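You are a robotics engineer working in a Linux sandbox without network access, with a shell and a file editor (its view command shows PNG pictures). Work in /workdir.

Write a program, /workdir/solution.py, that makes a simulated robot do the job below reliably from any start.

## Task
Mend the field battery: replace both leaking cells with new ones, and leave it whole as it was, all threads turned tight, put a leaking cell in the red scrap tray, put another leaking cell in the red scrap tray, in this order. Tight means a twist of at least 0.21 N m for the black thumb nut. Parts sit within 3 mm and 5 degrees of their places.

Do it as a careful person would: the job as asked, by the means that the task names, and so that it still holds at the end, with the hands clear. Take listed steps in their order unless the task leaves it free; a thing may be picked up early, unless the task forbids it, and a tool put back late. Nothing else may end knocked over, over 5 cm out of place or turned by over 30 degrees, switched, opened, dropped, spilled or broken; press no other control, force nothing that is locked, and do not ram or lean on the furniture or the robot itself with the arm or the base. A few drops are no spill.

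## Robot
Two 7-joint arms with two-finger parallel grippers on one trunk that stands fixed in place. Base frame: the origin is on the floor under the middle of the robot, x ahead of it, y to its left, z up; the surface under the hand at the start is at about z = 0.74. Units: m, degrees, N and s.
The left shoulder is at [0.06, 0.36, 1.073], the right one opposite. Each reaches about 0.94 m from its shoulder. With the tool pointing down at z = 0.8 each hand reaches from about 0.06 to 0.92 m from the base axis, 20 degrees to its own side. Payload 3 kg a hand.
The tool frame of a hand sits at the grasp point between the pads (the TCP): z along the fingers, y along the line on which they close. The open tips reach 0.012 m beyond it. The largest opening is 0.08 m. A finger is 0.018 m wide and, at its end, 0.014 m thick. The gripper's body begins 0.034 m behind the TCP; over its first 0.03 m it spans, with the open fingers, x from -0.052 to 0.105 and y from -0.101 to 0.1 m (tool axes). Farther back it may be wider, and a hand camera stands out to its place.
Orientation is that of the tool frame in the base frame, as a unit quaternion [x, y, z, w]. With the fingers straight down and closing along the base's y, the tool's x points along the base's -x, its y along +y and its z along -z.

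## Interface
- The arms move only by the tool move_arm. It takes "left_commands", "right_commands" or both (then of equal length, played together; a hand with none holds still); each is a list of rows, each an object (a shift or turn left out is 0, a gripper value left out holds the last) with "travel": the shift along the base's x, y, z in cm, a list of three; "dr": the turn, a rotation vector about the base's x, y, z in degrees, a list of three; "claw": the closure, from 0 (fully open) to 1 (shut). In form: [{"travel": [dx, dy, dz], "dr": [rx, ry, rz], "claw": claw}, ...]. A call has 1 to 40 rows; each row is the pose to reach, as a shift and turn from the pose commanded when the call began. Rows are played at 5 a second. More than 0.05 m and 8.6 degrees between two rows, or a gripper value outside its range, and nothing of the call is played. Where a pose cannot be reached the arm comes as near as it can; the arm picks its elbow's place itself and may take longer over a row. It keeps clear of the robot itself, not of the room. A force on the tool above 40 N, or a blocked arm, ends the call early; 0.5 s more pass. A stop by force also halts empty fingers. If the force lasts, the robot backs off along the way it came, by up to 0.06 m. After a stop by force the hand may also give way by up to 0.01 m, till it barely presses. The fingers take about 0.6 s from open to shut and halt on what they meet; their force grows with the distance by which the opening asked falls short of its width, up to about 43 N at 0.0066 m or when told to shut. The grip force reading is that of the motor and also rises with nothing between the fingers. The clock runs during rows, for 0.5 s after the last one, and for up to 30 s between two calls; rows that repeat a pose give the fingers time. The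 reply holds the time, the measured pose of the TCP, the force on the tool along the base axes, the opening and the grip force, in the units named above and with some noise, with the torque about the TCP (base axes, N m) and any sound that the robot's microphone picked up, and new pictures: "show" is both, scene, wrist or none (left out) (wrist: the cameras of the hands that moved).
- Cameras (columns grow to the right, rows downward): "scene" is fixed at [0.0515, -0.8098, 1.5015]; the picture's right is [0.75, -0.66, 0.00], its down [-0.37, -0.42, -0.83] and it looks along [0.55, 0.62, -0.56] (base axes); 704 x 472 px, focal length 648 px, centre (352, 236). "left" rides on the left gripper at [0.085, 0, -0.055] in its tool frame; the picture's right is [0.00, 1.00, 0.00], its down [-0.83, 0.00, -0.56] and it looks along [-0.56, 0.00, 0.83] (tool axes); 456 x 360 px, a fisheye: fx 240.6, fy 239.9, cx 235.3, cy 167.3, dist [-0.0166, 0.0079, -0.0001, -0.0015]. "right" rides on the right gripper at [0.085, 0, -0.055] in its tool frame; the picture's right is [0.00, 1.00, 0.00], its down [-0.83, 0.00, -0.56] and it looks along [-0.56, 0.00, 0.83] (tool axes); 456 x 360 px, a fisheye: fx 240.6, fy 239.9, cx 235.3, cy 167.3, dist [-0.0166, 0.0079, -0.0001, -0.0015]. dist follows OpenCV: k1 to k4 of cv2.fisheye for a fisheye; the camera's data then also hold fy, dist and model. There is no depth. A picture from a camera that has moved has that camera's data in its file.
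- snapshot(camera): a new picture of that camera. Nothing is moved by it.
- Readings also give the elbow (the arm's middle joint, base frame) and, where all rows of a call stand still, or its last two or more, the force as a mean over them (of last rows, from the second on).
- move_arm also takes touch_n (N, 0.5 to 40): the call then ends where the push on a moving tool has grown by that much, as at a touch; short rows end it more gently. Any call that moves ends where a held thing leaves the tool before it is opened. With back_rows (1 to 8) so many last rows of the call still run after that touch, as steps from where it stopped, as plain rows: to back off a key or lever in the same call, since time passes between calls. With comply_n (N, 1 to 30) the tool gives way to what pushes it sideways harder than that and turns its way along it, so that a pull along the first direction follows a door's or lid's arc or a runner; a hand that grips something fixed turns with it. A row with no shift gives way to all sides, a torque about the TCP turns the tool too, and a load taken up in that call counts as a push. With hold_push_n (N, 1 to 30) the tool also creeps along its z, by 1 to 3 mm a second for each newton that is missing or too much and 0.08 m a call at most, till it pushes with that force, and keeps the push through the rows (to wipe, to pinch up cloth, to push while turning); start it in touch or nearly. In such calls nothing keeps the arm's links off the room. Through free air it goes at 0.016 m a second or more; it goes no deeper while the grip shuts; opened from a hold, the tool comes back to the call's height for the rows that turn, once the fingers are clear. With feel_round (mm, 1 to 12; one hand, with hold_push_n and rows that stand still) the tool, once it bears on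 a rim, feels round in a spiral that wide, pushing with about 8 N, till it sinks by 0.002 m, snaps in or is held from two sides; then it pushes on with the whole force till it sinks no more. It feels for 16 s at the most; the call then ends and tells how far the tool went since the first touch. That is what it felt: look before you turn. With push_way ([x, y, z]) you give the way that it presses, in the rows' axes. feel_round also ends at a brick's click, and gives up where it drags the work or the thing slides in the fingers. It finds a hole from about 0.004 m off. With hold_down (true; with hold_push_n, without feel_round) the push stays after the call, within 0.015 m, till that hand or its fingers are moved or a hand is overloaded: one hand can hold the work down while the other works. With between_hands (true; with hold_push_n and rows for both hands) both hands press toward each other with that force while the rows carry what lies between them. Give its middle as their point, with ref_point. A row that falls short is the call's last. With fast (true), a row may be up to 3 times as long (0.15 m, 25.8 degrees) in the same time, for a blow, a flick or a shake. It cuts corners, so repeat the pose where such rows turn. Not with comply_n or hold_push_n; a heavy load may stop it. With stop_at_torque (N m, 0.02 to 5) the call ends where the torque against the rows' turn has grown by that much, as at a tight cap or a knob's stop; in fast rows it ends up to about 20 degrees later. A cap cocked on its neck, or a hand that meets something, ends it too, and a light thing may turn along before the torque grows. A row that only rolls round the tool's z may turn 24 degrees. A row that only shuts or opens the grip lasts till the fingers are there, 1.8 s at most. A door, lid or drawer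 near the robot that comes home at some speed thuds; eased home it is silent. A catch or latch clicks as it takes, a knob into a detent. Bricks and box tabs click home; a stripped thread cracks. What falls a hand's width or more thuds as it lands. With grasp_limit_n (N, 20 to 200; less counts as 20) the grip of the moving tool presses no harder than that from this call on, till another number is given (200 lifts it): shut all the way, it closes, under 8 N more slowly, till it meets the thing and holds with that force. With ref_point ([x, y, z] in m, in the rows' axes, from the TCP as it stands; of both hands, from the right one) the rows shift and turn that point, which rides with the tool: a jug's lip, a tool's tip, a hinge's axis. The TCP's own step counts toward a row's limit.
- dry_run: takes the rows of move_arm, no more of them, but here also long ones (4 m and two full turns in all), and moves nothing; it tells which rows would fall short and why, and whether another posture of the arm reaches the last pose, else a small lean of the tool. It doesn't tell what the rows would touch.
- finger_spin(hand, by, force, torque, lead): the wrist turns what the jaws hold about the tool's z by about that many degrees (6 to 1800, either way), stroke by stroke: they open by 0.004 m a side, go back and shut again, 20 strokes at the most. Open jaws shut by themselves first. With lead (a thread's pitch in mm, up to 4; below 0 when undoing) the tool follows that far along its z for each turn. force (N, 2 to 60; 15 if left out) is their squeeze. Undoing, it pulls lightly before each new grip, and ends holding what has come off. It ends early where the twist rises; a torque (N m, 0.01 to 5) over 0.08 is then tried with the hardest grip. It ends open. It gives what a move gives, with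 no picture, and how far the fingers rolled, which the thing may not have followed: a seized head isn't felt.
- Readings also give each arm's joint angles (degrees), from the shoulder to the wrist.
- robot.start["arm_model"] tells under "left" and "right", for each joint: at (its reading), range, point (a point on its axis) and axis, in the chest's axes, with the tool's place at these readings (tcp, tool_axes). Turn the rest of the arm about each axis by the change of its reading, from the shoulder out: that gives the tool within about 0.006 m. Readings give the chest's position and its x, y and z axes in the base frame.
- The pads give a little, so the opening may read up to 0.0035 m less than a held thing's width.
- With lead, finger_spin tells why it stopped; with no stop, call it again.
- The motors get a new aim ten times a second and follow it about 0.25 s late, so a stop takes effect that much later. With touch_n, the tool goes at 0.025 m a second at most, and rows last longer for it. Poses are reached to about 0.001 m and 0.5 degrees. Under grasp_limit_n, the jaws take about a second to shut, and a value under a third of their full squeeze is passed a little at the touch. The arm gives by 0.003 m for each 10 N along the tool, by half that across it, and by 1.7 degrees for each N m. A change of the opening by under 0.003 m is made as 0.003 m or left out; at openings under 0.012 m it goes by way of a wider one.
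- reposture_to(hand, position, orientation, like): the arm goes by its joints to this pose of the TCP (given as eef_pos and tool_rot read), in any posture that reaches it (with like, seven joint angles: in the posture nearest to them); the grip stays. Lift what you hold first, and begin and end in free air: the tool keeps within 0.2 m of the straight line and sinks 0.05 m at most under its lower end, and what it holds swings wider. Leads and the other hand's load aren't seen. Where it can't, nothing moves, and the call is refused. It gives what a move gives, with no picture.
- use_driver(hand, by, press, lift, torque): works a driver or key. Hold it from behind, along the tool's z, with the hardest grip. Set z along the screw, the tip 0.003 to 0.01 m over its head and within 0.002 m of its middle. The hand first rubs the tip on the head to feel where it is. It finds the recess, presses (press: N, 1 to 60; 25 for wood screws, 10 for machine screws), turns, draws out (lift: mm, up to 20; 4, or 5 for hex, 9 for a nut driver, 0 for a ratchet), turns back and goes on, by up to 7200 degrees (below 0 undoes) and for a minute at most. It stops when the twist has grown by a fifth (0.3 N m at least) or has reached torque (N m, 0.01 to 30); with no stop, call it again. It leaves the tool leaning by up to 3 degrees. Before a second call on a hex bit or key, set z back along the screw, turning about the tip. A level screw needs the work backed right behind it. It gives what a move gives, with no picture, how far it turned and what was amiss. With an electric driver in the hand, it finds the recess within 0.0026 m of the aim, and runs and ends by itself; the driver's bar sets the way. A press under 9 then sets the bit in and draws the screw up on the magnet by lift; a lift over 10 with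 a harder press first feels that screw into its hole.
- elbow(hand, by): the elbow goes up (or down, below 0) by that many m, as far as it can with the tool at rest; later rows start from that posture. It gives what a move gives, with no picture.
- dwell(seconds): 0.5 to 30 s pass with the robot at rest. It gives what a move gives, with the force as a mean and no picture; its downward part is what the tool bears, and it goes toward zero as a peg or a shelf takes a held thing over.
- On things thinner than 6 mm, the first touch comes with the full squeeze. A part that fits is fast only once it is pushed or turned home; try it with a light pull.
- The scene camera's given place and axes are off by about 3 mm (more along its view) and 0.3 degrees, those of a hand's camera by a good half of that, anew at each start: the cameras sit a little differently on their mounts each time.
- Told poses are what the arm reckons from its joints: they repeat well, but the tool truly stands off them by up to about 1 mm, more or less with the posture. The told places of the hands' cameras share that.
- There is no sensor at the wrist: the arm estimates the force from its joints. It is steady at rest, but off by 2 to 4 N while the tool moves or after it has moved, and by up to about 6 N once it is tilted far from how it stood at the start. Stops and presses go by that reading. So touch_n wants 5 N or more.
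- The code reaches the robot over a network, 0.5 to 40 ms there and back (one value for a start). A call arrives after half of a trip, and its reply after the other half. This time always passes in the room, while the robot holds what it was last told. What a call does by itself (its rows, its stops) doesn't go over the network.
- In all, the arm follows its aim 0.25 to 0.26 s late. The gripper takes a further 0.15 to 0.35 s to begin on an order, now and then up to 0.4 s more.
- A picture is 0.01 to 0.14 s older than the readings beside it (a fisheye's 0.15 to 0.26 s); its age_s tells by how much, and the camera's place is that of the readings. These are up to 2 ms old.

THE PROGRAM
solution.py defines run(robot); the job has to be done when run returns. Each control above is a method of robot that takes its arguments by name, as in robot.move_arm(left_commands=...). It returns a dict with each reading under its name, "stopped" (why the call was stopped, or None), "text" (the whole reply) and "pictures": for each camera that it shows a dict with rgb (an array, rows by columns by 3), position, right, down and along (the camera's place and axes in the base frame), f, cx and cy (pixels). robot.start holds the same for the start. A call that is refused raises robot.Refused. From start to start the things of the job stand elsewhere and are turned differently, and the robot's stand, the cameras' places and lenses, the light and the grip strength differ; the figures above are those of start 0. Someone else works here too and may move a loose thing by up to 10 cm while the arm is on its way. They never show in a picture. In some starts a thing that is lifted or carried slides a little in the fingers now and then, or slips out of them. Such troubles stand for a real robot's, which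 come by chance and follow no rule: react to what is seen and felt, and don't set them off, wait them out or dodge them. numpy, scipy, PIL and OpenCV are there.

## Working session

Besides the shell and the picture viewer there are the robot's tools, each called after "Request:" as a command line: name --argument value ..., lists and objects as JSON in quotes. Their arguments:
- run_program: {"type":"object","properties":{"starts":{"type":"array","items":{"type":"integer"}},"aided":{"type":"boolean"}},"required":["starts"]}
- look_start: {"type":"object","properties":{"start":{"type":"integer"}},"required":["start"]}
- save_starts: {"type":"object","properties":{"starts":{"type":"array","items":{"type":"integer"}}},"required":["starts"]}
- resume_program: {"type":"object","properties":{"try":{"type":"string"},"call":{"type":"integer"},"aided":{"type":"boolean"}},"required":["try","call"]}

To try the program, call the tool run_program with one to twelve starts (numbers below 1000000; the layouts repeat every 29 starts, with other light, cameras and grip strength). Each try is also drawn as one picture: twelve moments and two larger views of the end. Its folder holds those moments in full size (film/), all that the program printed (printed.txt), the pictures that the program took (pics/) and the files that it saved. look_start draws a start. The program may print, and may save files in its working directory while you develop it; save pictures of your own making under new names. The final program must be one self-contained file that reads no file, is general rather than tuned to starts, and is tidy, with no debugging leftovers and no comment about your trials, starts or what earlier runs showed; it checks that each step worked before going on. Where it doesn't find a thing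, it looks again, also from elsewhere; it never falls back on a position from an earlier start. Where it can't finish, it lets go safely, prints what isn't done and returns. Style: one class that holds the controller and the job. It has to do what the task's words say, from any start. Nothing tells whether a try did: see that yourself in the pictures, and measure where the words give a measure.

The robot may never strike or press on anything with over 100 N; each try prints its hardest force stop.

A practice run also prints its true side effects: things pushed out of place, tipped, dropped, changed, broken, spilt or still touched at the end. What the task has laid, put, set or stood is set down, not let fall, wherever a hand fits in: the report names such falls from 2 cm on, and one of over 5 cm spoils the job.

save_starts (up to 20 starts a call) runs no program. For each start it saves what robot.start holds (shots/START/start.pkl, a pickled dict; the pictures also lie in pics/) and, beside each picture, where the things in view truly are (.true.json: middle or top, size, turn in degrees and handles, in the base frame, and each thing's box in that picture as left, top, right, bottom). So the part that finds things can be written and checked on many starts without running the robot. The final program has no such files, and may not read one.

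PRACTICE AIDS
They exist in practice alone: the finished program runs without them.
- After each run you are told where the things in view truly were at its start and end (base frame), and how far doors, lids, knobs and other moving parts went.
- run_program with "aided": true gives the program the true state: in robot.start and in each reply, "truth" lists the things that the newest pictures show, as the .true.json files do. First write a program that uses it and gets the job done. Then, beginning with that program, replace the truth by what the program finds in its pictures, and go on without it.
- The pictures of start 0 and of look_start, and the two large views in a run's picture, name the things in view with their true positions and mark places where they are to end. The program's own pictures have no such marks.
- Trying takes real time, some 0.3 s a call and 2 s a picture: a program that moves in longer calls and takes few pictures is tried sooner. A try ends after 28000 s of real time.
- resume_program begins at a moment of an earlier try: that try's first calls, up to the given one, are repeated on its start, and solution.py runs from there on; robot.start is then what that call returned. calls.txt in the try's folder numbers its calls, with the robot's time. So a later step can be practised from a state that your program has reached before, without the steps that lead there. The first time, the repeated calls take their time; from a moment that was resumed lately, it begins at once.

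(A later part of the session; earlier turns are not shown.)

Request:
resume_program --try "047_start87" --call 220 --aided true

```text
start 87: the program ran to its end; ended at 553 s after 168 calls; force stops 0; side effects: none; picture: runs/052_start87/film.png
truly, at the start (base frame, m): blue dry cell middle [0.685, 0.015, 0.778], turned -90.0 degrees; blue dry cell middle [0.685, -0.031, 0.778], turned -90.0 degrees; blue dry cell middle [0.593, -0.238, 0.77], turned 37.0 degrees; blue dry cell middle [0.781, -0.253, 0.776], turned -74.0 degrees; blue dry cell middle [0.685, -0.169, 0.778], turned -90.0 degrees; blue dry cell middle [0.685, -0.215, 0.778], turned -90.0 degrees; yellow cell link middle [0.685, -0.008, 0.819], turned -90.0 degrees; yellow cell link middle [0.685, -0.1, 0.819], turned -90.0 degrees; yellow cell link middle [0.685, -0.192, 0.819], turned -90.0 degrees; clamp bar middle [0.685, -0.1, 0.82], turned -90.0 degrees; black thumb nut middle [0.685, 0.06, 0.833], turned -90.0 degrees; black thumb nut middle [0.685, -0.26, 0.833], turned -90.0 degrees; leaking cell middle [0.685, -0.077, 0.778], turned -90.0 degrees; leaking cell middle [0.685, -0.123, 0.778], turned -90.0 degrees; cells scrap top [0.665, 0.204, 0.744], turned -123.0 degrees; cell holder middle [0.685, -0.1, 0.789], turned -90.0 degrees
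truly, at the end (base frame, m): blue dry cell middle [0.685, 0.016, 0.778], turned -90.0 degrees; blue dry cell middle [0.685, -0.03, 0.778], turned -90.0 degrees; blue dry cell middle [0.593, -0.238, 0.77], turned 37.0 degrees; blue dry cell middle [0.781, -0.253, 0.776], turned -74.0 degrees; blue dry cell middle [0.685, -0.168, 0.778], turned -90.0 degrees; blue dry cell middle [0.684, -0.214, 0.778], turned -90.0 degrees; yellow cell link middle [0.685, -0.007, 0.819], turned -90.0 degrees; yellow cell link middle [0.48, -0.368, 0.758], turned -90.0 degrees; yellow cell link middle [0.685, -0.191, 0.819], turned -90.0 degrees; clamp bar middle [0.497, -0.096, 0.746], turned -90.0 degrees; black thumb nut middle [0.577, 0.032, 0.748], turned -102.0 degrees; black thumb nut middle [0.592, -0.338, 0.748], turned -148.0 degrees; leaking cell middle [0.685, -0.076, 0.778], turned -90.0 degrees; leaking cell middle [0.352, 0.36, 0.748], turned -47.0 degrees; cells scrap top [0.665, 0.204, 0.744], turned -123.0 degrees; red scrap tray middle [0.665, 0.204, 0.76], turned -123.0 degrees
.187, 0.771]), 176) [0.8, -0.4, 1.7] -> [(np.float64(0.77), 180), (np.float64(0.77), 180), (np.float64(0.77), 180)] [0.494 0.19  0.77 ]
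5 [0.487 0.175] (array([0.49 , 0.174, 0.771]), 176) [1.0, 0.3, 1.3] -> [(np.float64(0.77), 180), (np.float64(0.77), 180), (np.float64(0.77), 180)] [0.492 0.176 0.77 ]
6 [0.497 0.165] (array([0.499, 0.166, 0.771]), 176) [1.8, -0.4, 1.4] -> [(np.float64(0.77), 180), (np.float64(0.77), 180), (np.float64(0.77), 180)] [0.501 0.171 0.77 ]
7 [0.5   0.175] (array([0.502, 0.174, 0.771]), 176) [-0.2, -0.4, 1.9] -> [(np.float64(0.77), 180), (np.float64(0.77), 180), (np.float64(0.77), 180)] [0.503 0.169 0.77 ]
8 [0.497 0.178] (array([0.499, 0.178, 0.771]), 176) [0.5, -0.6, 0.9] -> [(np.float64(0.77), 180), (np.float64(0.77), 180), (np.float64(0.77), 180)] [0.504 0.178 0.77 ]
9 [0.497 0.175] (array([0.498, 0.173, 0.771]), 176) [-0.3, 1.0, 0.7] -> [(np.float64(0.77), 180), (np.float64(0.77), 180), (np.float64(0.77), 180)] [0.501 0.17  0.77 ]
10 [0.497 0.175] (array([0.499, 0.176, 0.771]), 176) [0.6, -1.0, 0.4] -> [(np.float64(0.77), 180), (np.float64(0.77), 180), (np.float64(0.77), 180)] [0.499 0.18  0.77 ]
11 [0.497 0.175] (array([0.499, 0.175, 0.771]), 177) [1.2, 0.1, 0.4] -> [(np.float64(0.77), 180), (np.float64(0.77), 180), (np.float64(0.77), 180)] [0.502 0.177 0.77 ]
12 [0.527 0.175] (array([0.528, 0.177, 0.771]), 176) [1.4, -1.6, 1.1] -> [(np.float64(0.77), 180), (np.float64(0.77), 180), (np.float64(0.77), 180)] [0.529 0.182 0.77 ]
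13 [0.497 0.205] (array([0.499, 0.206, 0.771]), 176) [0.5, 0.5, 1.7] -> [(np.float64(0.77), 180), (np.float64(0.77), 180), (np.float64(0.77), 180)] [0.501 0.209 0.77 ]
14 [0.467 0.175] (array([0.468, 0.177, 0.771]), 175) [0.3, -0.9, -0.2] -> [(np.float64(0.771), 180), (np.float64(0.77), 180), (np.float64(0.77), 180)] [0.469 0.182 0.77 ]
15 [0.507 0.175] (array([0.509, 0.176, 0.771]), 176) [1.1, -0.2, 0.7] -> [(np.float64(0.771), 180), (np.float64(0.77), 180), (np.float64(0.77), 180)] [0.513 0.177 0.77 ]
16 [0.497 0.185] (array([0.496, 0.186, 0.771]), 176) [1.3, -0.7, 2.1] -> [(np.float64(0.77), 180), (np.float64(0.77), 180), (np.float64(0.77), 180)] [0.493 0.189 0.77 ]
17 [0.487 0.175] (array([0.489, 0.175, 0.771]), 176) [0.9, 0.0, 1.2] -> [(np.float64(0.771), 180), (np.float64(0.77), 180), (np.float64(0.77), 180)] [0.493 0.179 0.77 ]
18 [0.497 0.165] (array([0.499, 0.164, 0.771]), 176) [0.8, 0.1, 0.5] -> [(np.float64(0.759), 180), (np.float64(0.749), 180), (np.float64(0.748), 180)] [0.352 0.357 0.748]
```

```bash
cd /workdir; cp solution_047.py solution.py
```

```text
(no output)
```

```bash
cd /workdir; head -5 runs/052_start87/printed.txt | cut -c1-250; cat > probe.py <<'E'
import numpy as np
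from scipy.spatial.transform import Rotation as R
LEAN, N, SEED, BOX = 0, 150, 1, ((.45, .54), (.14, .3))
def run(robot):
    st = {"r": robot.start}
    def cell():
        return [(np.array(t["centre"]), t["tilt"]) for t in st["r"].get("truth", []) if "leaking" in t["name"] and abs(t["centre"][0]-.685)>.02][0]
    def mv(rows, **k):
        st["r"] = robot.move_arm(left_commands=rows, **k)
    def pos(): return np.array(st["r"]["left_eef_pos"])
    def go(p, dr=(0,0,0), step=.03, **k):
        d = p - pos(); n = int(np.linalg.norm(d)/step)+1
        mv([{"travel": (100*d*i/n).tolist(), "dr": (np.array(dr)*i/n).tolist()} for i in range(1, n+1)], **k)
    def level():
        rot = R.from_quat(st["r"]["left_tool_rot"]).as_matrix()
        return np.degrees(np.cross(rot[:, 2], [0, 0, -1]))
    rng = np.random.default_rng(SEED)
    print("start", cell(), level())
    log, stops = open("log.txt", "w"), 0
    for i in range(N):
        s = np.array([rng.uniform(*b) for b in BOX])
        lean = level() + np.array([*(LEAN * np.array([np.cos(a := rng.uniform(0, 6.3)), np.sin(a)])), 0])
        go(np.array([*s, .802]), lean)
        go(pos() - (0, 0, .022), step=.0015, touch_n=6)
        before, force, why = cell(), st["r"]["left_wrist_force"], st["r"]["stopped"]
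        stops += "as much as was asked" not in (why or "")
        mv([{"claw": 1-.049/.08}]); z = []
        for k in range(2):
            mv([{}]); z.append(cell())
        line = f"{i} {np.round(s,3)} {before} {force} {why} -> {[(float(c[2]), t) for c, t in z]} {z[-1][0]}"
        print(line, file=log, flush=True)
        if z[-1][0][2] < .768 or np.linalg.norm(z[-1][0][:2]-s) > .02:
            print("LOST", line); break
        go(z[-1][0] + (0, 0, .022), level())
        mv([{"claw": 1}], grasp_limit_n=200)
        go(pos() + (0, 0, .012))
    print("trials", i + 1, "odd stops", stops)
E
cp probe.py solution.py
```

```text
0 [0.527 0.175] (array([0.528, 0.174, 0.771]), 180) [1.4, 1.0, 0.6] -> [(np.float64(0.77), 180), (np.float64(0.77), 180), (np.float64(0.77), 180)] [0.528 0.174 0.77 ]
1 [0.497 0.205] (array([0.498, 0.203, 0.771]), 176) [1.2, -0.2, 0.8] -> [(np.float64(0.77), 180), (np.float64(0.77), 180), (np.float64(0.77), 180)] [0.5   0.198 0.77 ]
2 [0.467 0.175] (array([0.466, 0.174, 0.771]), 176) [1.3, -0.3, 0.4] -> [(np.float64(0.77), 180), (np.float64(0.77), 180), (np.float64(0.77), 180)] [0.461 0.173 0.77 ]
3 [0.507 0.175] (array([0.507, 0.177, 0.771]), 176) [0.5, 1.2, 2.4] -> [(np.float64(0.77), 180), (np.float64(0.77), 180), (np.float64(0.77), 180)] [0.504 0.18  0.77 ]
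4 [0.497 0.185] (array([0.497, 0.187, 0.771]), 176) [0.8, -0.4, 1.7] -> [(np.float64(0.77), 180), (np.float64(0.77), 180), (np.float64(0.77), 180)] [0.494 0.19  0.77 ]
```

Request:
resume_program --try "047_start87" --call 220 --aided true

```text
start 87: the program ran to its end; ended at 1319 s after 845 calls; force stops 0; side effects: none; picture: runs/053_start87/film.png
truly, at the start (base frame, m): blue dry cell middle [0.685, 0.015, 0.778], turned -90.0 degrees; blue dry cell middle [0.685, -0.031, 0.778], turned -90.0 degrees; blue dry cell middle [0.593, -0.238, 0.77], turned 37.0 degrees; blue dry cell middle [0.781, -0.253, 0.776], turned -74.0 degrees; blue dry cell middle [0.685, -0.169, 0.778], turned -90.0 degrees; blue dry cell middle [0.685, -0.215, 0.778], turned -90.0 degrees; yellow cell link middle [0.685, -0.008, 0.819], turned -90.0 degrees; yellow cell link middle [0.685, -0.1, 0.819], turned -90.0 degrees; yellow cell link middle [0.685, -0.192, 0.819], turned -90.0 degrees; clamp bar middle [0.685, -0.1, 0.82], turned -90.0 degrees; black thumb nut middle [0.685, 0.06, 0.833], turned -90.0 degrees; black thumb nut middle [0.685, -0.26, 0.833], turned -90.0 degrees; leaking cell middle [0.685, -0.077, 0.778], turned -90.0 degrees; leaking cell middle [0.685, -0.123, 0.778], turned -90.0 degrees; cells scrap top [0.665, 0.204, 0.744], turned -123.0 degrees; cell holder middle [0.685, -0.1, 0.789], turned -90.0 degrees
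truly, at the end (base frame, m): blue dry cell middle [0.685, 0.016, 0.778], turned -90.0 degrees; blue dry cell middle [0.685, -0.03, 0.778], turned -90.0 degrees; blue dry cell middle [0.593, -0.238, 0.77], turned 37.0 degrees; blue dry cell middle [0.781, -0.253, 0.776], turned -74.0 degrees; blue dry cell middle [0.685, -0.168, 0.778], turned -90.0 degrees; blue dry cell middle [0.684, -0.214, 0.778], turned -90.0 degrees; yellow cell link middle [0.685, -0.007, 0.819], turned -90.0 degrees; yellow cell link middle [0.48, -0.368, 0.758], turned -90.0 degrees; yellow cell link middle [0.685, -0.191, 0.819], turned -90.0 degrees; clamp bar middle [0.497, -0.096, 0.746], turned -90.0 degrees; black thumb nut middle [0.577, 0.032, 0.748], turned -102.0 degrees; black thumb nut middle [0.592, -0.338, 0.748], turned -148.0 degrees; leaking cell middle [0.685, -0.076, 0.778], turned -90.0 degrees; leaking cell middle [0.535, 0.213, 0.756], turned -42.0 degrees; cells scrap top [0.665, 0.204, 0.744], turned -123.0 degrees; red scrap tray middle [0.665, 0.204, 0.76], turned -123.0 degrees
start (array([0.496, 0.177, 0.889]), 180) [0.19316317 0.16820195 0.        ]
LOST 105 [0.535 0.244] (array([0.537, 0.211, 0.757]), 90) [-0.7, 0.5, 0.7] None -> [(0.756, 90), (0.756, 90)] [0.535 0.213 0.756]
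trials 106 odd stops 1
```

```bash
cd /workdir; cp solution_047.py solution.py
```

```text
(no output)
```

```bash
cd /workdir; sed -i 's/^LEAN, N, SEED, BOX = .*/LEAN, N, SEED, BOX = 4, 100, 2, ((.45, .54), (.14, .3))/' probe.py; cp probe.py solution.py; cat src/b_vision.py
```

```text
class BatteryMender:
    """Controller and job. It keeps a model of the things on the bench and checks it against each picture."""

    def __init__(self, robot):
        self.robot, self.state = robot, robot.start
        self.mount = {hand: np.zeros(6) for hand in SIDES}    # error of each camera's told place
        self.bench_hue = {}
        self.bare = np.zeros(GRID.shape[:2], bool)
        self.things = []        # all that has been found
        self.battery = []       # the holder, then the parts now seated on it
        self.tray = None
        self.hand = None        # the hand at work; the other one waits at its side
        self.held = None
        self.grip = None        # how the held thing sits in the fingers
        self.failed_grasps = []     # the tool's angles in the tries since it last held something
        self.knocked_off = []   # links that have to be put back
        self.idling = {}        # per stud: the hand that ran its nut down, and the torque it read then
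        self.shunned = []       # spots where setting a thing down went wrong

    # ------------------------------------------------------------------ geometry

    @staticmethod
    def yawed(degrees):
        return Rotation.from_euler("z", degrees, degrees=True).as_matrix()

    @staticmethod
    def thing(kind, pos, rot=LEVEL, solids=None):
        """seat is a part's place along the battery, way_up the sign of its z there (0: either will do).
        A thing is astray from a fall till it is gripped, and perched if it has landed on or against something.
        """
        return SimpleNamespace(identity=object(), kind=kind, solids=solids or SOLIDS[kind],
                               pos=np.array(pos, float), rot=np.array(rot),
                               seat=None, way_up=int(kind in ("nut", "link")), astray=False, perched=False)

    @staticmethod
    def round_from_above(thing):
        return thing.solids[0][2] == thing.solids[0][4] and abs(thing.rot[2, 2]) > .98

    @staticmethod
    def outline(solid, step):
        """Points round a solid's cross-section, and their outward normals."""
        x, y, a, b, r = solid[:5]
        points, normals = [], []
        count = max(3, round(r * np.pi / 2 / step))
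        for k, (sx, sy) in enumerate(((1, 1), (-1, 1), (-1, -1), (1, -1))):
            corner = np.array([x + sx * (a - r), y + sy * (b - r)])
            angle = (k + (np.arange(count) + .5) / count) * np.pi / 2
            out = np.c_[np.cos(angle), np.sin(angle)]
            points += list(corner + r * out)
            normals += list(out)
            side = np.array([-np.sin(k * np.pi / 2), np.cos(k * np.pi / 2)])
            length = 2 * ((b if k % 2 else a) - r)
            for along in np.arange(step / 2, length, step):
                points.append(corner + r * side + along * np.array([-side[1], side[0]]))
                normals.append(side)
        return np.array(points), np.array(normals)

    def edges(self, thing, eye, step):
        """Points on the lines that a thing shows to an eye, and the lines' directions."""
        seen_from = (eye - thing.pos) @ thing.rot
        points, ways = [], []

        def ring(solid, z):
            xy, out = self.outline(solid, step)
            points.extend(np.c_[xy, np.full(len(xy), z)])
            ways.extend(np.c_[-out[:, 1], out[:, 0], np.zeros(len(xy))])

        for solid in thing.solids:
            ring(solid, solid[5])
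            ring(solid, solid[6])
            xy, out = self.outline(solid, min(step, solid[4] / 8) if solid[2] == solid[4] else step)
            facing = ((seen_from[:2] - xy) * out).sum(1) > 0
            for i in np.flatnonzero(facing != np.roll(facing, 1)):
                for z in np.arange(solid[5] + step / 2, solid[6], step):
                    points.append(np.r_[(xy[i] + xy[i - 1]) / 2, z])
                    ways.append(UP)
        for x, z, r, side in MARKS.get(thing.kind, ()):
            if (seen_from[2] - z) * side > 0:
                ring((x, 0, r, r, r), z)
        return np.array(points) @ thing.rot.T + thing.pos, np.array(ways) @ thing.rot.T

    def surface(self, thing, step):
        """Points all over a thing, their outward normals and the colour classes due there."""
        points, normals = [], []
        for solid in thing.solids:
            x, y, a, b, r, bottom, top = solid
            xy, out = self.outline(solid, step)
            levels = int(np.ceil((top - bottom) / step))
            for z in bottom + (np.arange(levels) + .5) / levels * (top - bottom):
                points.append(np.c_[xy, np.full(len(xy), z)])
                normals.append(np.c_[out, np.zeros(len(xy))])
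            face = np.mgrid[-a + step / 4:a:step, -b + step / 4:b:step].reshape(2, -1).T
            face -= face.mean(0)
            face = face[np.linalg.norm(np.maximum(np.abs(face) - (a - r, b - r), 0), axis=1) <= r] + (x, y)
            for z, side in ((bottom, -1), (top, 1)):
                points.append(np.c_[face, np.full(len(face), z)])
                normals.append(np.tile(side * UP, (len(face), 1)))
        points, normals = np.concatenate(points), np.concatenate(normals)
        paint = np.full(len(points), PAINT[thing.kind])
        if thing.kind == "new cell":
            paint[points[:, 2] > BAND] = WARM
            paint[normals[:, 2] != 0] = MIRRORED
        elif thing.kind in ("leaking cell", "nut", "bar"):
            paint[normals[:, 2] != 0] |= MIRRORED
        return points @ thing.rot.T + thing.pos, normals @ thing.rot.T, paint

    @staticmethod
    def hidden(points, eye, things, inset):
        """Which points have a solid of these things between them and the eye."""
        angle = np.arange(16) * np.pi / 8
        planes = np.r_[np.c_[np.cos(angle), np.sin(angle), np.zeros(16)], [UP, -UP]]
        covered, rays = np.zeros(len(points), bool), points - eye
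        lengths = np.linalg.norm(rays, axis=1)
        for thing in things:
            size = max(np.linalg.norm([abs(x) + a, abs(y) + b, max(-bottom, top)])
                       for x, y, a, b, _, bottom, top in thing.solids) + 2 * abs(inset)
            offset = thing.pos - eye
            nearest = np.clip(rays @ offset / lengths, 0, None)
            near = np.flatnonzero(offset @ offset - nearest ** 2 < size ** 2)
            start = (points[near] - thing.pos) @ thing.rot @ planes.T
            rate = -offset @ thing.rot @ planes.T - start
            rate[np.abs(rate) < 1e-9] = 1e-9
            for x, y, a, b, r, bottom, top in thing.solids:
                reach = planes[:16, :2] @ (x, y) + np.abs(planes[:16, :2]) @ (a - r, b - r) + r * .98
                crossing = (np.r_[reach, top, -bottom] - inset - start) / rate
                enters = np.where(rate < 0, crossing, 0).max(1)
                leaves = np.where(rate > 0, crossing, 1).min(1)
                covered[near] |= enters < leaves
        return covered

    def gripper(self, tcp, tool, opening):
        """The fingers and the body as its own camera sees them."""
        half = opening / 2
        solids = [(-.01, 0, .05, .11, 0, -.06, -.036)]
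        for side in (-1, 1):
            solids += [(0, side * (half + .0085), .0105, .0095, 0, -.014, .013),
                       (0, side * (half + .018), .0115, .013, 0, -.022, -.002),
                       (0, side * (half + .028), .0125, .016, 0, -.04, -.014)]
        return self.thing("gripper", tcp, tool, solids)

    # ------------------------------------------------------------------ pictures

    def make_view(self, picture, hand, tcp, tool, opening):
        light = np.log(cv2.GaussianBlur(picture["rgb"].astype(np.float32), (0, 0), .7) + 12)
        view = SimpleNamespace(hand=hand, told=picture, tool=tool, light=light,
                               gripper=self.gripper(tcp, tool, opening))
        self.aim(view)
        view.colours = self.classify(view)
        return view

    def classify(self, view):
        """Each pixel's colour classes, judged against the bench's colour in the same picture."""
        if view.hand in self.bench_hue:
            seen = view.light[:2 * len(view.light) // 3:5, ::5].reshape(-1, 3)
            hue = self.bench_hue[view.hand]
        else:
            spots = GRID[(np.abs(GRID[..., :2] - (.55, 0)) < (.2, .55)).all(-1)]
            seen = self.sample(view.light, self.project(view, spots[self.in_sight(view, spots, [])]))
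            hue = np.median(seen[:, (0, 2)] - seen[:, 1:2], 0)
        hues = seen[:, (0, 2)] - seen[:, 1:2]
        for _ in range(3):
            apart = np.linalg.norm(hues - hue, axis=1)
            alike = apart <= max(.07, np.percentile(apart, 2))
            hue = hues[alike].mean(0)
        self.bench_hue.setdefault(view.hand, hue)
        bench = np.median(seen[alike, 1]) + np.array([hue[0], 0, hue[1]])
        light = cv2.GaussianBlur(view.light, (0, 0), .8) - bench
        red, blue = light[..., 0] - light[..., 1], light[..., 2] - light[..., 1]
        bare = np.hypot(red, blue) < .085
        grey = ~bare & (np.hypot(red - .16, blue + .16) < .14)
        yellow = (red > .15) & (blue < -.5) & (-blue > 2.2 * red - .1)
        crimson = (red > .6) & (-blue < .45 * red + .05)
        warm = (red > .25) & (blue < -.2) & ~yellow & ~crimson
        tan = (red > .1) & (blue < -.1) & ~(grey | warm | yellow | crimson)
        dark = (light.mean(-1) < -.3) & grey | (light.mean(-1) < -.9) & (np.hypot(red, blue) < .3)
        return (BARE * bare + BLUE * ((blue > .11) & (red < .12)) + GREY * grey + DARK * dark
                + TAN * tan + WARM * warm + YELLOW * yellow + RED * crimson).astype(np.uint8)

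    def colours_at(self, view, points):
        rows, columns = view.colours.shape
        pixels = np.rint(self.project(view, points)).astype(int)
        return view.colours[pixels[..., 1].clip(0, rows - 1), pixels[..., 0].clip(0, columns - 1)]

    def aim(self, view):
        """Sets a view's camera pose: the told one, corrected by the measured mount error."""
        shift, turn = self.mount[view.hand][:3], self.mount[view.hand][3:]
        axes = np.array([view.told[name] for name in ("right", "down", "along")])
        view.eye = view.told["position"] + view.tool @ shift
        view.axes = Rotation.from_rotvec(view.tool @ turn).apply(axes)

    @staticmethod
    def project(view, points):
        lens = view.told
        x, y, z = np.moveaxis((points - view.eye) @ view.axes.T, -1, 0)
        radius = np.hypot(x, y) + 1e-12
        angle = np.arctan2(radius, z)
        bent = np.polyval(np.r_[lens["dist"][::-1], 1], np.minimum(angle, 1.3) ** 2) * angle / radius
        return np.stack([lens["cx"] - .5 + lens["f"] * bent * x, lens["cy"] - .5 + lens["fy"] * bent * y], -1)

    def in_sight(self, view, points, things, inset=0.0004):
        pixels = self.project(view, points)
        rows, columns = view.light.shape[:2]
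        inside = (pixels > 4).all(1) & (pixels < (columns - 5, rows - 5)).all(1)
        inside &= np.hypot(*(pixels - (view.told["cx"], view.told["cy"])).T) < 1.03 * view.told["f"]
        inside[inside] = ~self.hidden(points[inside], view.eye, [view.gripper] + things, inset)
        return inside

    @staticmethod
    def sample(image, pixels):
        flat = pixels.reshape(-1, pixels.shape[-2], 2).astype(np.float32)
        values = cv2.remap(image, flat[..., 0], flat[..., 1], cv2.INTER_LINEAR,
                           borderMode=cv2.BORDER_REPLICATE)
        return values.reshape(pixels.shape[:-1] + image.shape[2:])

    # ------------------------------------------------------------------ fitting shapes to edges

    def traces(self, view, group, others):
        """The group's visible edge points in a view, with their pixels and normals in the picture."""
        step = max(.0015, np.linalg.norm(group[0].pos - view.eye) / 60)
        points, ways = map(np.concatenate, zip(*(self.edges(t, view.eye, step) for t in group)))
        keep = self.in_sight(view, points, group + others)
        points, ways = points[keep], ways[keep]
        pixels = self.project(view, points)
        way = self.project(view, points + 1e-4 * ways) - pixels
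        normals = way[:, ::-1] * (1, -1) / (np.linalg.norm(way, axis=1, keepdims=True) + 1e-12)
        return points, pixels, normals

    def contrast(self, view, pixels, normals, offsets):
        """How sharply the colour changes across each edge point, at offsets along its normal."""
        along = normals[:, ::-1] * (1, -1)
        spots = pixels[:, None] + offsets[None, :, None] * normals[:, None]
        change = sum(self.sample(view.light, spots + (k * along + normals * .8)[:, None])
                     - self.sample(view.light, spots + (k * along - normals * .8)[:, None])
                     for k in (-1.5, 0, 1.5)) / 3
        grey = change.mean(-1, keepdims=True)
        return np.sqrt(grey[..., 0] ** 2 + 2 * ((change - grey) ** 2).sum(-1))

    def nearest_edges(self, view, pixels, normals, reach):
        """For each edge point, the offset to the picture's edge that suits it best, and its weight."""
        offsets = np.arange(-reach - 1, reach + 1.01, .5)
        sharp = self.contrast(view, pixels, normals, offsets)
        peak = (sharp[:, 1:-1] >= sharp[:, :-2]) & (sharp[:, 1:-1] > sharp[:, 2:])
        merit = peak * np.sqrt(sharp[:, 1:-1]) * np.exp(-.5 * (offsets[1:-1] / (.7 * reach)) ** 2)
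        best, index = merit.argmax(1) + 1, np.arange(len(pixels))
        before, at, after = (sharp[index, best + k] for k in (-1, 0, 1))
        offset = offsets[best] + .25 * np.clip((before - after) / (before - 2 * at + after - 1e-9), -1, 1)
        return offset, np.clip((at - .03) / .12, 0, 1) * (merit.max(1) > 0)

    def refine(self, views, group, others, slack, axes=LEVEL, mount=False,
               reaches=(7, 5, 4, 3, 2.5, 2, 2)):
        """Moves a rigid group of things onto the edges in the views.

        slack is how far it may be off: along the given axes (m) and about them (degrees).
        With mount, the camera's own place on the hand is fitted too.
        Returns the share of its visible edges that the pictures bear out.
        """
        spread = np.r_[slack[:3], np.radians(slack[3:]),
                       np.array([.002, .002, .002, .004, .004, .004]) * mount]
        total = np.zeros(12)
        for reach in reaches:
            rows, gaps, weights = [], [], []
            for view in views:
                points, pixels, normals = self.traces(view, group, others)
                if len(points) < 8:
                    continue
                gap, weight = self.nearest_edges(view, pixels, normals, reach)
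                slope = np.stack([((self.project(view, points + 1e-5 * e) - pixels) * normals).sum(1) / 1e-5
                                  for e in np.eye(3)], 1)
                rows.append(np.c_[slope @ axes, np.cross(points - group[0].pos, slope) @ axes,
                                  -slope @ view.tool, -np.cross(points - view.eye, slope) @ view.tool])
                gaps.append(gap)
                weights.append(weight)
            if not rows:
                return 0.0
            rows, gaps, weights = np.concatenate(rows) * spread, np.concatenate(gaps), np.concatenate(weights)
            move = np.zeros(12)
            for scale in (reach, reach / 2, reach / 3):
                trust = weights / (1 + ((gaps - rows @ move) / scale) ** 2) ** 2 / 4
                move = np.linalg.solve(rows.T * trust @ rows + np.eye(12), rows.T * trust @ gaps - total)
            total += move
            move *= spread
            turn = Rotation.from_rotvec(axes @ move[3:6]).as_matrix()
            self.put(group, group[0].pos + axes @ move[:3], turn @ group[0].rot)
            if mount:
                self.mount[views[0].hand] += move[6:]
                for view in views:
                    self.aim(view)
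        return float(np.mean((np.abs(gaps) < 1.3) * np.minimum(1, 2 * weights)))

    @staticmethod
    def put(group, pos, rot):
        """Gives the first thing of a group this pose; the others go along with it."""
        pivot, turn = group[0].pos, rot @ np.linalg.inv(group[0].rot)
        for thing in group:
            thing.pos, thing.rot = pos + turn @ (thing.pos - pivot), turn @ thing.rot

    # ------------------------------------------------------------------ finding things by colour

    def likeness(self, views, group, others, shifts=np.zeros((1, 3))):
        """For each shift of a group, the share of its visible surface that has the right colour."""
        size = max(solid[2] for solid in group[0].solids)
        points, normals, paint = map(np.concatenate, zip(*(
            self.surface(thing, np.clip(size / 5, .005, .012)) for thing in group)))
        hits, total = np.zeros(len(shifts)), 0.0
        for view in views:
            rays = view.eye - points
            area = (rays * normals).sum(1) / np.linalg.norm(rays, axis=1)
            index = np.flatnonzero(area > .2)
            index = index[::1 + len(index) // 250]
            index = index[self.in_sight(view, points[index], group + others)]
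            colours = self.colours_at(view, points[index] + shifts[:, None])
            hits += (colours & paint[index] > 0) @ area[index]
            total += area[index].sum()
        return hits / max(total, 8)

    def blobs(self, views, colour, height, others, within):
        """Middles of the patches of a colour at a height over the bench, the largest first."""
        points = GRID[within] + height * UP
        painted, bare = np.zeros((2,) + within.shape, bool)
        for view in views:
            beyond = self.behind(view, points)
            colours = self.colours_at(view, points)
            painted[within] |= self.in_sight(view, beyond, others, inset=-.003) & (colours & colour > 0)
            bare[within] |= self.in_sight(view, points, []) & (colours & BARE > 0)
        patches = painted & ~bare
        labels, count = ndimage.label(ndimage.binary_dilation(patches, iterations=1 + 2 * (colour == YELLOW)))
        found = [GRID[(labels == k + 1) & patches] for k in range(count)]
        return [patch.mean(0) for patch in sorted(found, key=len, reverse=True) if len(patch) > 2]

    def resting_guesses(self, views, group, others, within):
        """Likely poses of a group that rests on the bench, the best first."""
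        lead = group[0]
        colour, height = (YELLOW, .07) if lead.kind == "holder" else (PAINT[lead.kind], RESTS[lead.kind][0][1])
        span = .06 if lead.kind in ("holder", "bar") else .025
        shifts = np.mgrid[-6:7, -6:7, 0:1].reshape(3, -1).T * span / 6
        guesses = []
        for middle in self.blobs(views, colour, height, others, within)[:6]:
            near = self.nearest_views(views, middle)
            for rest, rise, headings in RESTS[lead.kind]:
                tried = []
                for heading in headings:
                    self.put(group, middle + rise * UP, self.yawed(heading) @ rest)
                    shares = self.likeness(near, group, others, shifts)
                    best = shifts[shares > shares.max() - .02].mean(0)
                    tried.append((shares.max(), lead.pos + best, lead.rot))
                guesses.append(max(tried, key=lambda guess: guess[0]))
        return [guess[1:] for guess in sorted(guesses, key=lambda guess: -guess[0])[:7]]

    def evidence(self, view, points, others):
        """For points in space, what a view holds for and against each colour class being there.

        Gives whether it says anything, the classes it shows, and those of them that no other thing explains.
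        """
        colours, told = self.colours_at(view, points), self.in_sight(view, points, [])
        new, index = colours.copy(), np.flatnonzero(told & (colours != BARE))
        beyond = self.behind(view, points[index])
        known = ndimage.binary_erosion(self.bare, iterations=2)[self.cell(beyond)]
        for other in others:
            covers = self.hidden(beyond, view.eye, [other], -.001)
            new[index[covers]] &= ~np.uint8(PAINT[other.kind])
            told[index[covers]] &= ~self.hidden(points[index[covers]], view.eye, [other], .001)
            known |= covers
        told[index] &= known
        return told, colours, new

    def perched_guesses(self, views, thing, others, middle):
        """Likely poses of a thing that may lie anyhow near a place, found by a random search on its colours."""
        size, step = thing.solids[0][2], .005
        corner = np.array([*(middle[:2] - size - .1), BENCH])
        shape = (np.array([2 * size + .2, 2 * size + .2, .14]) // step).astype(int)
        voxels = corner + step * np.indices(shape).reshape(3, -1).T
        evidence = [self.evidence(view, voxels, others) for view in views]
        points, normals, paint = self.surface(self.thing(thing.kind, (0, 0, 0)), np.sqrt(size) / 20)

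        def worth(index, due):
            return [told[index] * (1.6 * (colours[index] & due > 0) + .4 * (new[index] & due > 0) - 1)
                    for told, colours, new in evidence]

        def merits(pos, rot):
            cells = np.rint((pos[:, None] + points @ rot.transpose(0, 2, 1) - corner) / step).astype(int)
            outside = ((cells < 0) | (cells >= shape)).any(-1)
            gain, total = 0, 0
            for view, values in zip(views, worth(np.ravel_multi_index(cells.T, shape, mode="clip").T, paint)):
                rays = (view.eye - pos) / np.linalg.norm(view.eye - pos, axis=1, keepdims=True)
                area = np.maximum(np.einsum("pi,pij->pj", rays, rot) @ normals.T, 0)
                gain, total = gain + (area * np.where(outside, -1, values)).sum(1), total + area.sum(1)
            return gain / total

        def jolts(count, spread):
            return chance.normal(size=(count, 3)) * spread * chance.random((count, 1))

        chance, leverage = np.random.default_rng(0), np.array([1, *[min(1, .03 / size)] * 2])
        votes = sum(sum(worth(slice(None), due)) for due in (PAINT[thing.kind], np.bitwise_or.reduce(paint)))
        odds = np.maximum(ndimage.gaussian_filter(votes.reshape(shape), 1.2), .01).ravel() ** 4
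        pos = voxels[chance.choice(len(voxels), 5000, p=odds / odds.sum())]
        rot = thing.rot @ Rotation.from_rotvec(jolts(5000, 3 * leverage)).as_matrix()
        promise, climbers = merits(pos, rot), []
        for _ in range(16):
            start = promise.argmax()
            best = merits(pos[[start]], rot[[start]])[0], pos[start], rot[start]
            promise[np.linalg.norm(pos - pos[start], axis=1) < .02] -= .04      # to spread the climbs out
            promise[start] = -np.inf
            for spread in np.geomspace(.8, .06, 12):
                at = best[1] + jolts(70, spread * np.array([size / 2 + .008, .015, .015])) @ best[2].T
                turned = best[2] @ Rotation.from_rotvec(jolts(70, spread * leverage)).as_matrix()
                best = max(best, *zip(merits(at, turned), at, turned), key=lambda guess: guess[0])
            climbers.append(best)
        return [guess[1:] for guess in sorted(climbers, key=lambda guess: -guess[0])[:10] if guess[0] > .1]

    @staticmethod
    def behind(view, points):
        """Where the lines of sight through these points meet the bench."""
        return view.eye + (points - view.eye) * (BENCH - view.eye[2]) / (points[:, 2:] - view.eye[2])

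    @staticmethod
    def nearest_views(views, pos):
        return sorted(views, key=lambda view: np.linalg.norm(view.eye - pos))[:5]

    def search(self, views, group, within, to_beat=LEAST_PROOF, near=None):
        """Looks for a group on the bench and, if need be, perched near a place.

        Moves it to where it is and tells whether it was found.
        """
        lead = group[0]
        others = [thing for thing in self.things if thing not in group]
        checked = [(to_beat, lead.pos, lead.rot, lead.perched)]

        def check(guesses, perched):
            lead.perched = perched
            for pos, rot in guesses:
                self.put(group, pos, rot)
                proof = self.proof(self.nearest_views(views, pos), group, self.slack(lead, .006, 8))
                if self.has_room(lead, others) if perched else within[self.cell(lead.pos)]:
                    checked.append((proof - PERCHED_DOUBT * perched, lead.pos, lead.rot, perched))
            return max(checked, key=lambda guess: guess[0])

        best = check(self.resting_guesses(views, group, others, within), False)
        if near is not None and best[0] < GOOD_PROOF:
            best = check(self.perched_guesses(self.nearest_views(views, near), lead, others, near), True)
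        proof, pos, rot, lead.perched = best
        self.put(group, pos, rot)
        return proof > to_beat

    def has_room(self, part, others):
        """Whether a part, as it has been fitted, is neither in the bench nor in the place of one of its like."""
        return self.surface(part, .01)[0][:, 2].min() > BENCH - .003 and not any(
            self.alike(part, other) and np.linalg.norm(other.pos - part.pos) < .02 for other in others)

    @staticmethod
    def alike(part, other):
        return PARTS[part.kind] is PARTS.get(other.kind)

    @staticmethod
    def cell(points):
        """The index of points in the bench's map."""
        return tuple(np.rint((points[..., :2] - GRID[0, 0, :2]) / GRID_STEP).astype(int)
                     .clip(0, np.array(GRID.shape[:2]) - 1).T)

    def proof(self, views, group, slack, axes=LEVEL):
        """Fits a group to the views and tells how well both its edges and its colours agree."""
        others = [thing for thing in self.things if thing not in group]
        lead = group[0]
        if self.may_be_socketed(lead):
            socket = [(0, 0, .03, .03, .03, 0, .031)]
            others.append(self.thing("socket", (*lead.pos[:2], BENCH), solids=socket))
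        share = self.refine(views, group, others, slack, axes)
        if lead.kind == "new cell" and self.band_votes(views, lead, others) < -LEAST_VOTES:
            lead.rot = lead.rot @ FLIPPED
        return share * self.likeness(views, group, others)[0]

    def band_votes(self, views, cell, others):
        """By how many points on its side the views show a new cell's orange band at its plus end, not its other."""
        points, normals, _ = self.surface(cell, .003)
        along = (points - cell.pos) @ cell.rot[:, 2]
        at_ends, votes = np.abs(np.abs(along) - .02) < .005, 0
        for view in views:
            rays = (view.eye - points) / np.linalg.norm(view.eye - points, axis=1, keepdims=True)
            index = np.flatnonzero(at_ends & ((rays * normals).sum(1) > .3))
            index = index[self.in_sight(view, points[index], others)]
            colours = self.colours_at(view, points[index])
            votes += np.sign(along[index]) @ (1.0 * (colours & WARM > 0) - (colours & BLUE > 0))
        return votes

    def may_be_socketed(self, thing):
        """A standing spare may be in the wooden block, which raises it and hides its foot."""
        return (thing.kind == "new cell" and abs(thing.rot[2, 2]) > .9 and not thing.perched
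                and thing is not self.held and thing not in self.battery)

    def slack(self, thing, shift, turn):
        """How far a thing that rests on something may be off."""
        if thing.perched:
            return np.repeat([shift, turn], 3)
        return np.array([shift, shift, .004 * self.may_be_socketed(thing), 0, 0,
                         turn * (not self.round_from_above(thing))])

    def map_bench(self, views):
        """Marks where the views show bare bench."""
        points = GRID.reshape(-1, 3)
        for view in views:
            bare = self.in_sight(view, points, []) & (self.colours_at(view, points) & BARE > 0)
            self.bare |= ndimage.binary_opening(bare.reshape(self.bare.shape), iterations=2)
```

Request:
resume_program --try "047_start87" --call 220 --aided true

```text
start 87: the program ran to its end; ended at 394 s after 13 calls; force stops 0; side effects: none; picture: runs/054_start87/film.png
truly, at the start (base frame, m): blue dry cell middle [0.685, 0.015, 0.778], turned -90.0 degrees; blue dry cell middle [0.685, -0.031, 0.778], turned -90.0 degrees; blue dry cell middle [0.593, -0.238, 0.77], turned 37.0 degrees; blue dry cell middle [0.781, -0.253, 0.776], turned -74.0 degrees; blue dry cell middle [0.685, -0.169, 0.778], turned -90.0 degrees; blue dry cell middle [0.685, -0.215, 0.778], turned -90.0 degrees; yellow cell link middle [0.685, -0.008, 0.819], turned -90.0 degrees; yellow cell link middle [0.685, -0.1, 0.819], turned -90.0 degrees; yellow cell link middle [0.685, -0.192, 0.819], turned -90.0 degrees; clamp bar middle [0.685, -0.1, 0.82], turned -90.0 degrees; black thumb nut middle [0.685, 0.06, 0.833], turned -90.0 degrees; black thumb nut middle [0.685, -0.26, 0.833], turned -90.0 degrees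; leaking cell middle [0.685, -0.077, 0.778], turned -90.0 degrees; leaking cell middle [0.685, -0.123, 0.778], turned -90.0 degrees; cells scrap top [0.665, 0.204, 0.744], turned -123.0 degrees; cell holder middle [0.685, -0.1, 0.789], turned -90.0 degrees
truly, at the end (base frame, m): blue dry cell middle [0.685, 0.016, 0.778], turned -90.0 degrees; blue dry cell middle [0.685, -0.03, 0.778], turned -90.0 degrees; blue dry cell middle [0.593, -0.238, 0.77], turned 37.0 degrees; blue dry cell middle [0.781, -0.253, 0.776], turned -74.0 degrees; blue dry cell middle [0.685, -0.168, 0.778], turned -90.0 degrees; blue dry cell middle [0.684, -0.214, 0.778], turned -90.0 degrees; yellow cell link middle [0.685, -0.007, 0.819], turned -90.0 degrees; yellow cell link middle [0.48, -0.368, 0.758], turned -90.0 degrees; yellow cell link middle [0.685, -0.191, 0.819], turned -90.0 degrees; clamp bar middle [0.497, -0.096, 0.746], turned -90.0 degrees; black thumb nut middle [0.577, 0.032, 0.748], turned -102.0 degrees; black thumb nut middle [0.592, -0.338, 0.748], turned -148.0 degrees; leaking cell middle [0.685, -0.076, 0.778], turned -90.0 degrees; leaking cell middle [0.471, 0.21, 0.77], turned -44.0 degrees; cells scrap top [0.665, 0.204, 0.744], turned -123.0 degrees; red scrap tray middle [0.665, 0.204, 0.76], turned -123.0 degrees
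start (array([0.496, 0.177, 0.889]), 180) [0.19316317 0.16820195 0.        ]
LOST 1 [0.458 0.236] (array([0.471, 0.21 , 0.77 ]), 180) [1.5, -0.3, 0.8] None -> [(0.77, 180), (0.77, 180)] [0.471 0.21  0.77 ]
trials 2 odd stops 1
```

```bash
cd /workdir; cp solution_047.py solution.py
```

```text
(no output)
```

```bash
cd /workdir; python3 - <<'E'
s=open('probe.py').read()
s=s.replace("if z[-1][0][2] < .768 or np.linalg.norm(z[-1][0][:2]-s) > .02:","if z[-1][0][2] < .768:")
s=s.replace("        go(z[-1][0] + (0, 0, .022), level())\n","        if np.linalg.norm(z[-1][0][:2]-s) > .012:\n            go(pos() + (0, 0, .05)); go(z[-1][0] + (0, 0, .07))\n        go(z[-1][0] + (0, 0, .022), level())\n")
s=s.replace("4, 100, 2,","4, 80, 3,")
open('probe.py','w').write(s)
E
cp probe.py solution.py
```

```text
(no output)
```

Request:
resume_program --try "047_start87" --call 220 --aided true

```text
start 87: the program ran to its end; ended at 410 s after 29 calls; force stops 0; side effects: cells leaky1 on the floor; picture: runs/055_start87/film.png
truly, at the start (base frame, m): blue dry cell middle [0.685, 0.015, 0.778], turned -90.0 degrees; blue dry cell middle [0.685, -0.031, 0.778], turned -90.0 degrees; blue dry cell middle [0.593, -0.238, 0.77], turned 37.0 degrees; blue dry cell middle [0.781, -0.253, 0.776], turned -74.0 degrees; blue dry cell middle [0.685, -0.169, 0.778], turned -90.0 degrees; blue dry cell middle [0.685, -0.215, 0.778], turned -90.0 degrees; yellow cell link middle [0.685, -0.008, 0.819], turned -90.0 degrees; yellow cell link middle [0.685, -0.1, 0.819], turned -90.0 degrees; yellow cell link middle [0.685, -0.192, 0.819], turned -90.0 degrees; clamp bar middle [0.685, -0.1, 0.82], turned -90.0 degrees; black thumb nut middle [0.685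, 0.06, 0.833], turned -90.0 degrees; black thumb nut middle [0.685, -0.26, 0.833], turned -90.0 degrees; leaking cell middle [0.685, -0.077, 0.778], turned -90.0 degrees; leaking cell middle [0.685, -0.123, 0.778], turned -90.0 degrees; cells scrap top [0.665, 0.204, 0.744], turned -123.0 degrees; cell holder middle [0.685, -0.1, 0.789], turned -90.0 degrees
truly, at the end (base frame, m): blue dry cell middle [0.685, 0.016, 0.778], turned -90.0 degrees; blue dry cell middle [0.685, -0.03, 0.778], turned -90.0 degrees; blue dry cell middle [0.593, -0.238, 0.77], turned 37.0 degrees; blue dry cell middle [0.781, -0.253, 0.776], turned -74.0 degrees; blue dry cell middle [0.685, -0.168, 0.778], turned -90.0 degrees; blue dry cell middle [0.684, -0.214, 0.778], turned -90.0 degrees; yellow cell link middle [0.685, -0.007, 0.819], turned -90.0 degrees; yellow cell link middle [0.48, -0.368, 0.758], turned -90.0 degrees; yellow cell link middle [0.685, -0.191, 0.819], turned -90.0 degrees; clamp bar middle [0.497, -0.096, 0.746], turned -90.0 degrees; black thumb nut middle [0.577, 0.032, 0.748], turned -102.0 degrees; black thumb nut middle [0.592, -0.338, 0.748], turned -148.0 degrees; leaking cell middle [0.685, -0.076, 0.778], turned -90.0 degrees; leaking cell middle [0.349, 0.398, 0.749], turned -44.0 degrees; cells scrap top [0.665, 0.204, 0.744], turned -123.0 degrees; red scrap tray middle [0.665, 0.204, 0.76], turned -123.0 degrees
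start (array([0.496, 0.177, 0.889]), 180) [0.19316317 0.16820195 0.        ]
LOST 3 [0.46  0.203] (array([0.462, 0.201, 0.771]), 176) [0.7, 0.3, 0.4] stopped in row 9 (left hand): the force on the tool changed by as much as was asked; the commanded pose now lies on the row's line, as far along as the tool got -> [(0.763, 180), (0.749, 180)] [0.349 0.398 0.749]
trials 4 odd stops 0
```

```bash
cd /workdir; cp solution_047.py solution.py
```

```text
(no output)
```

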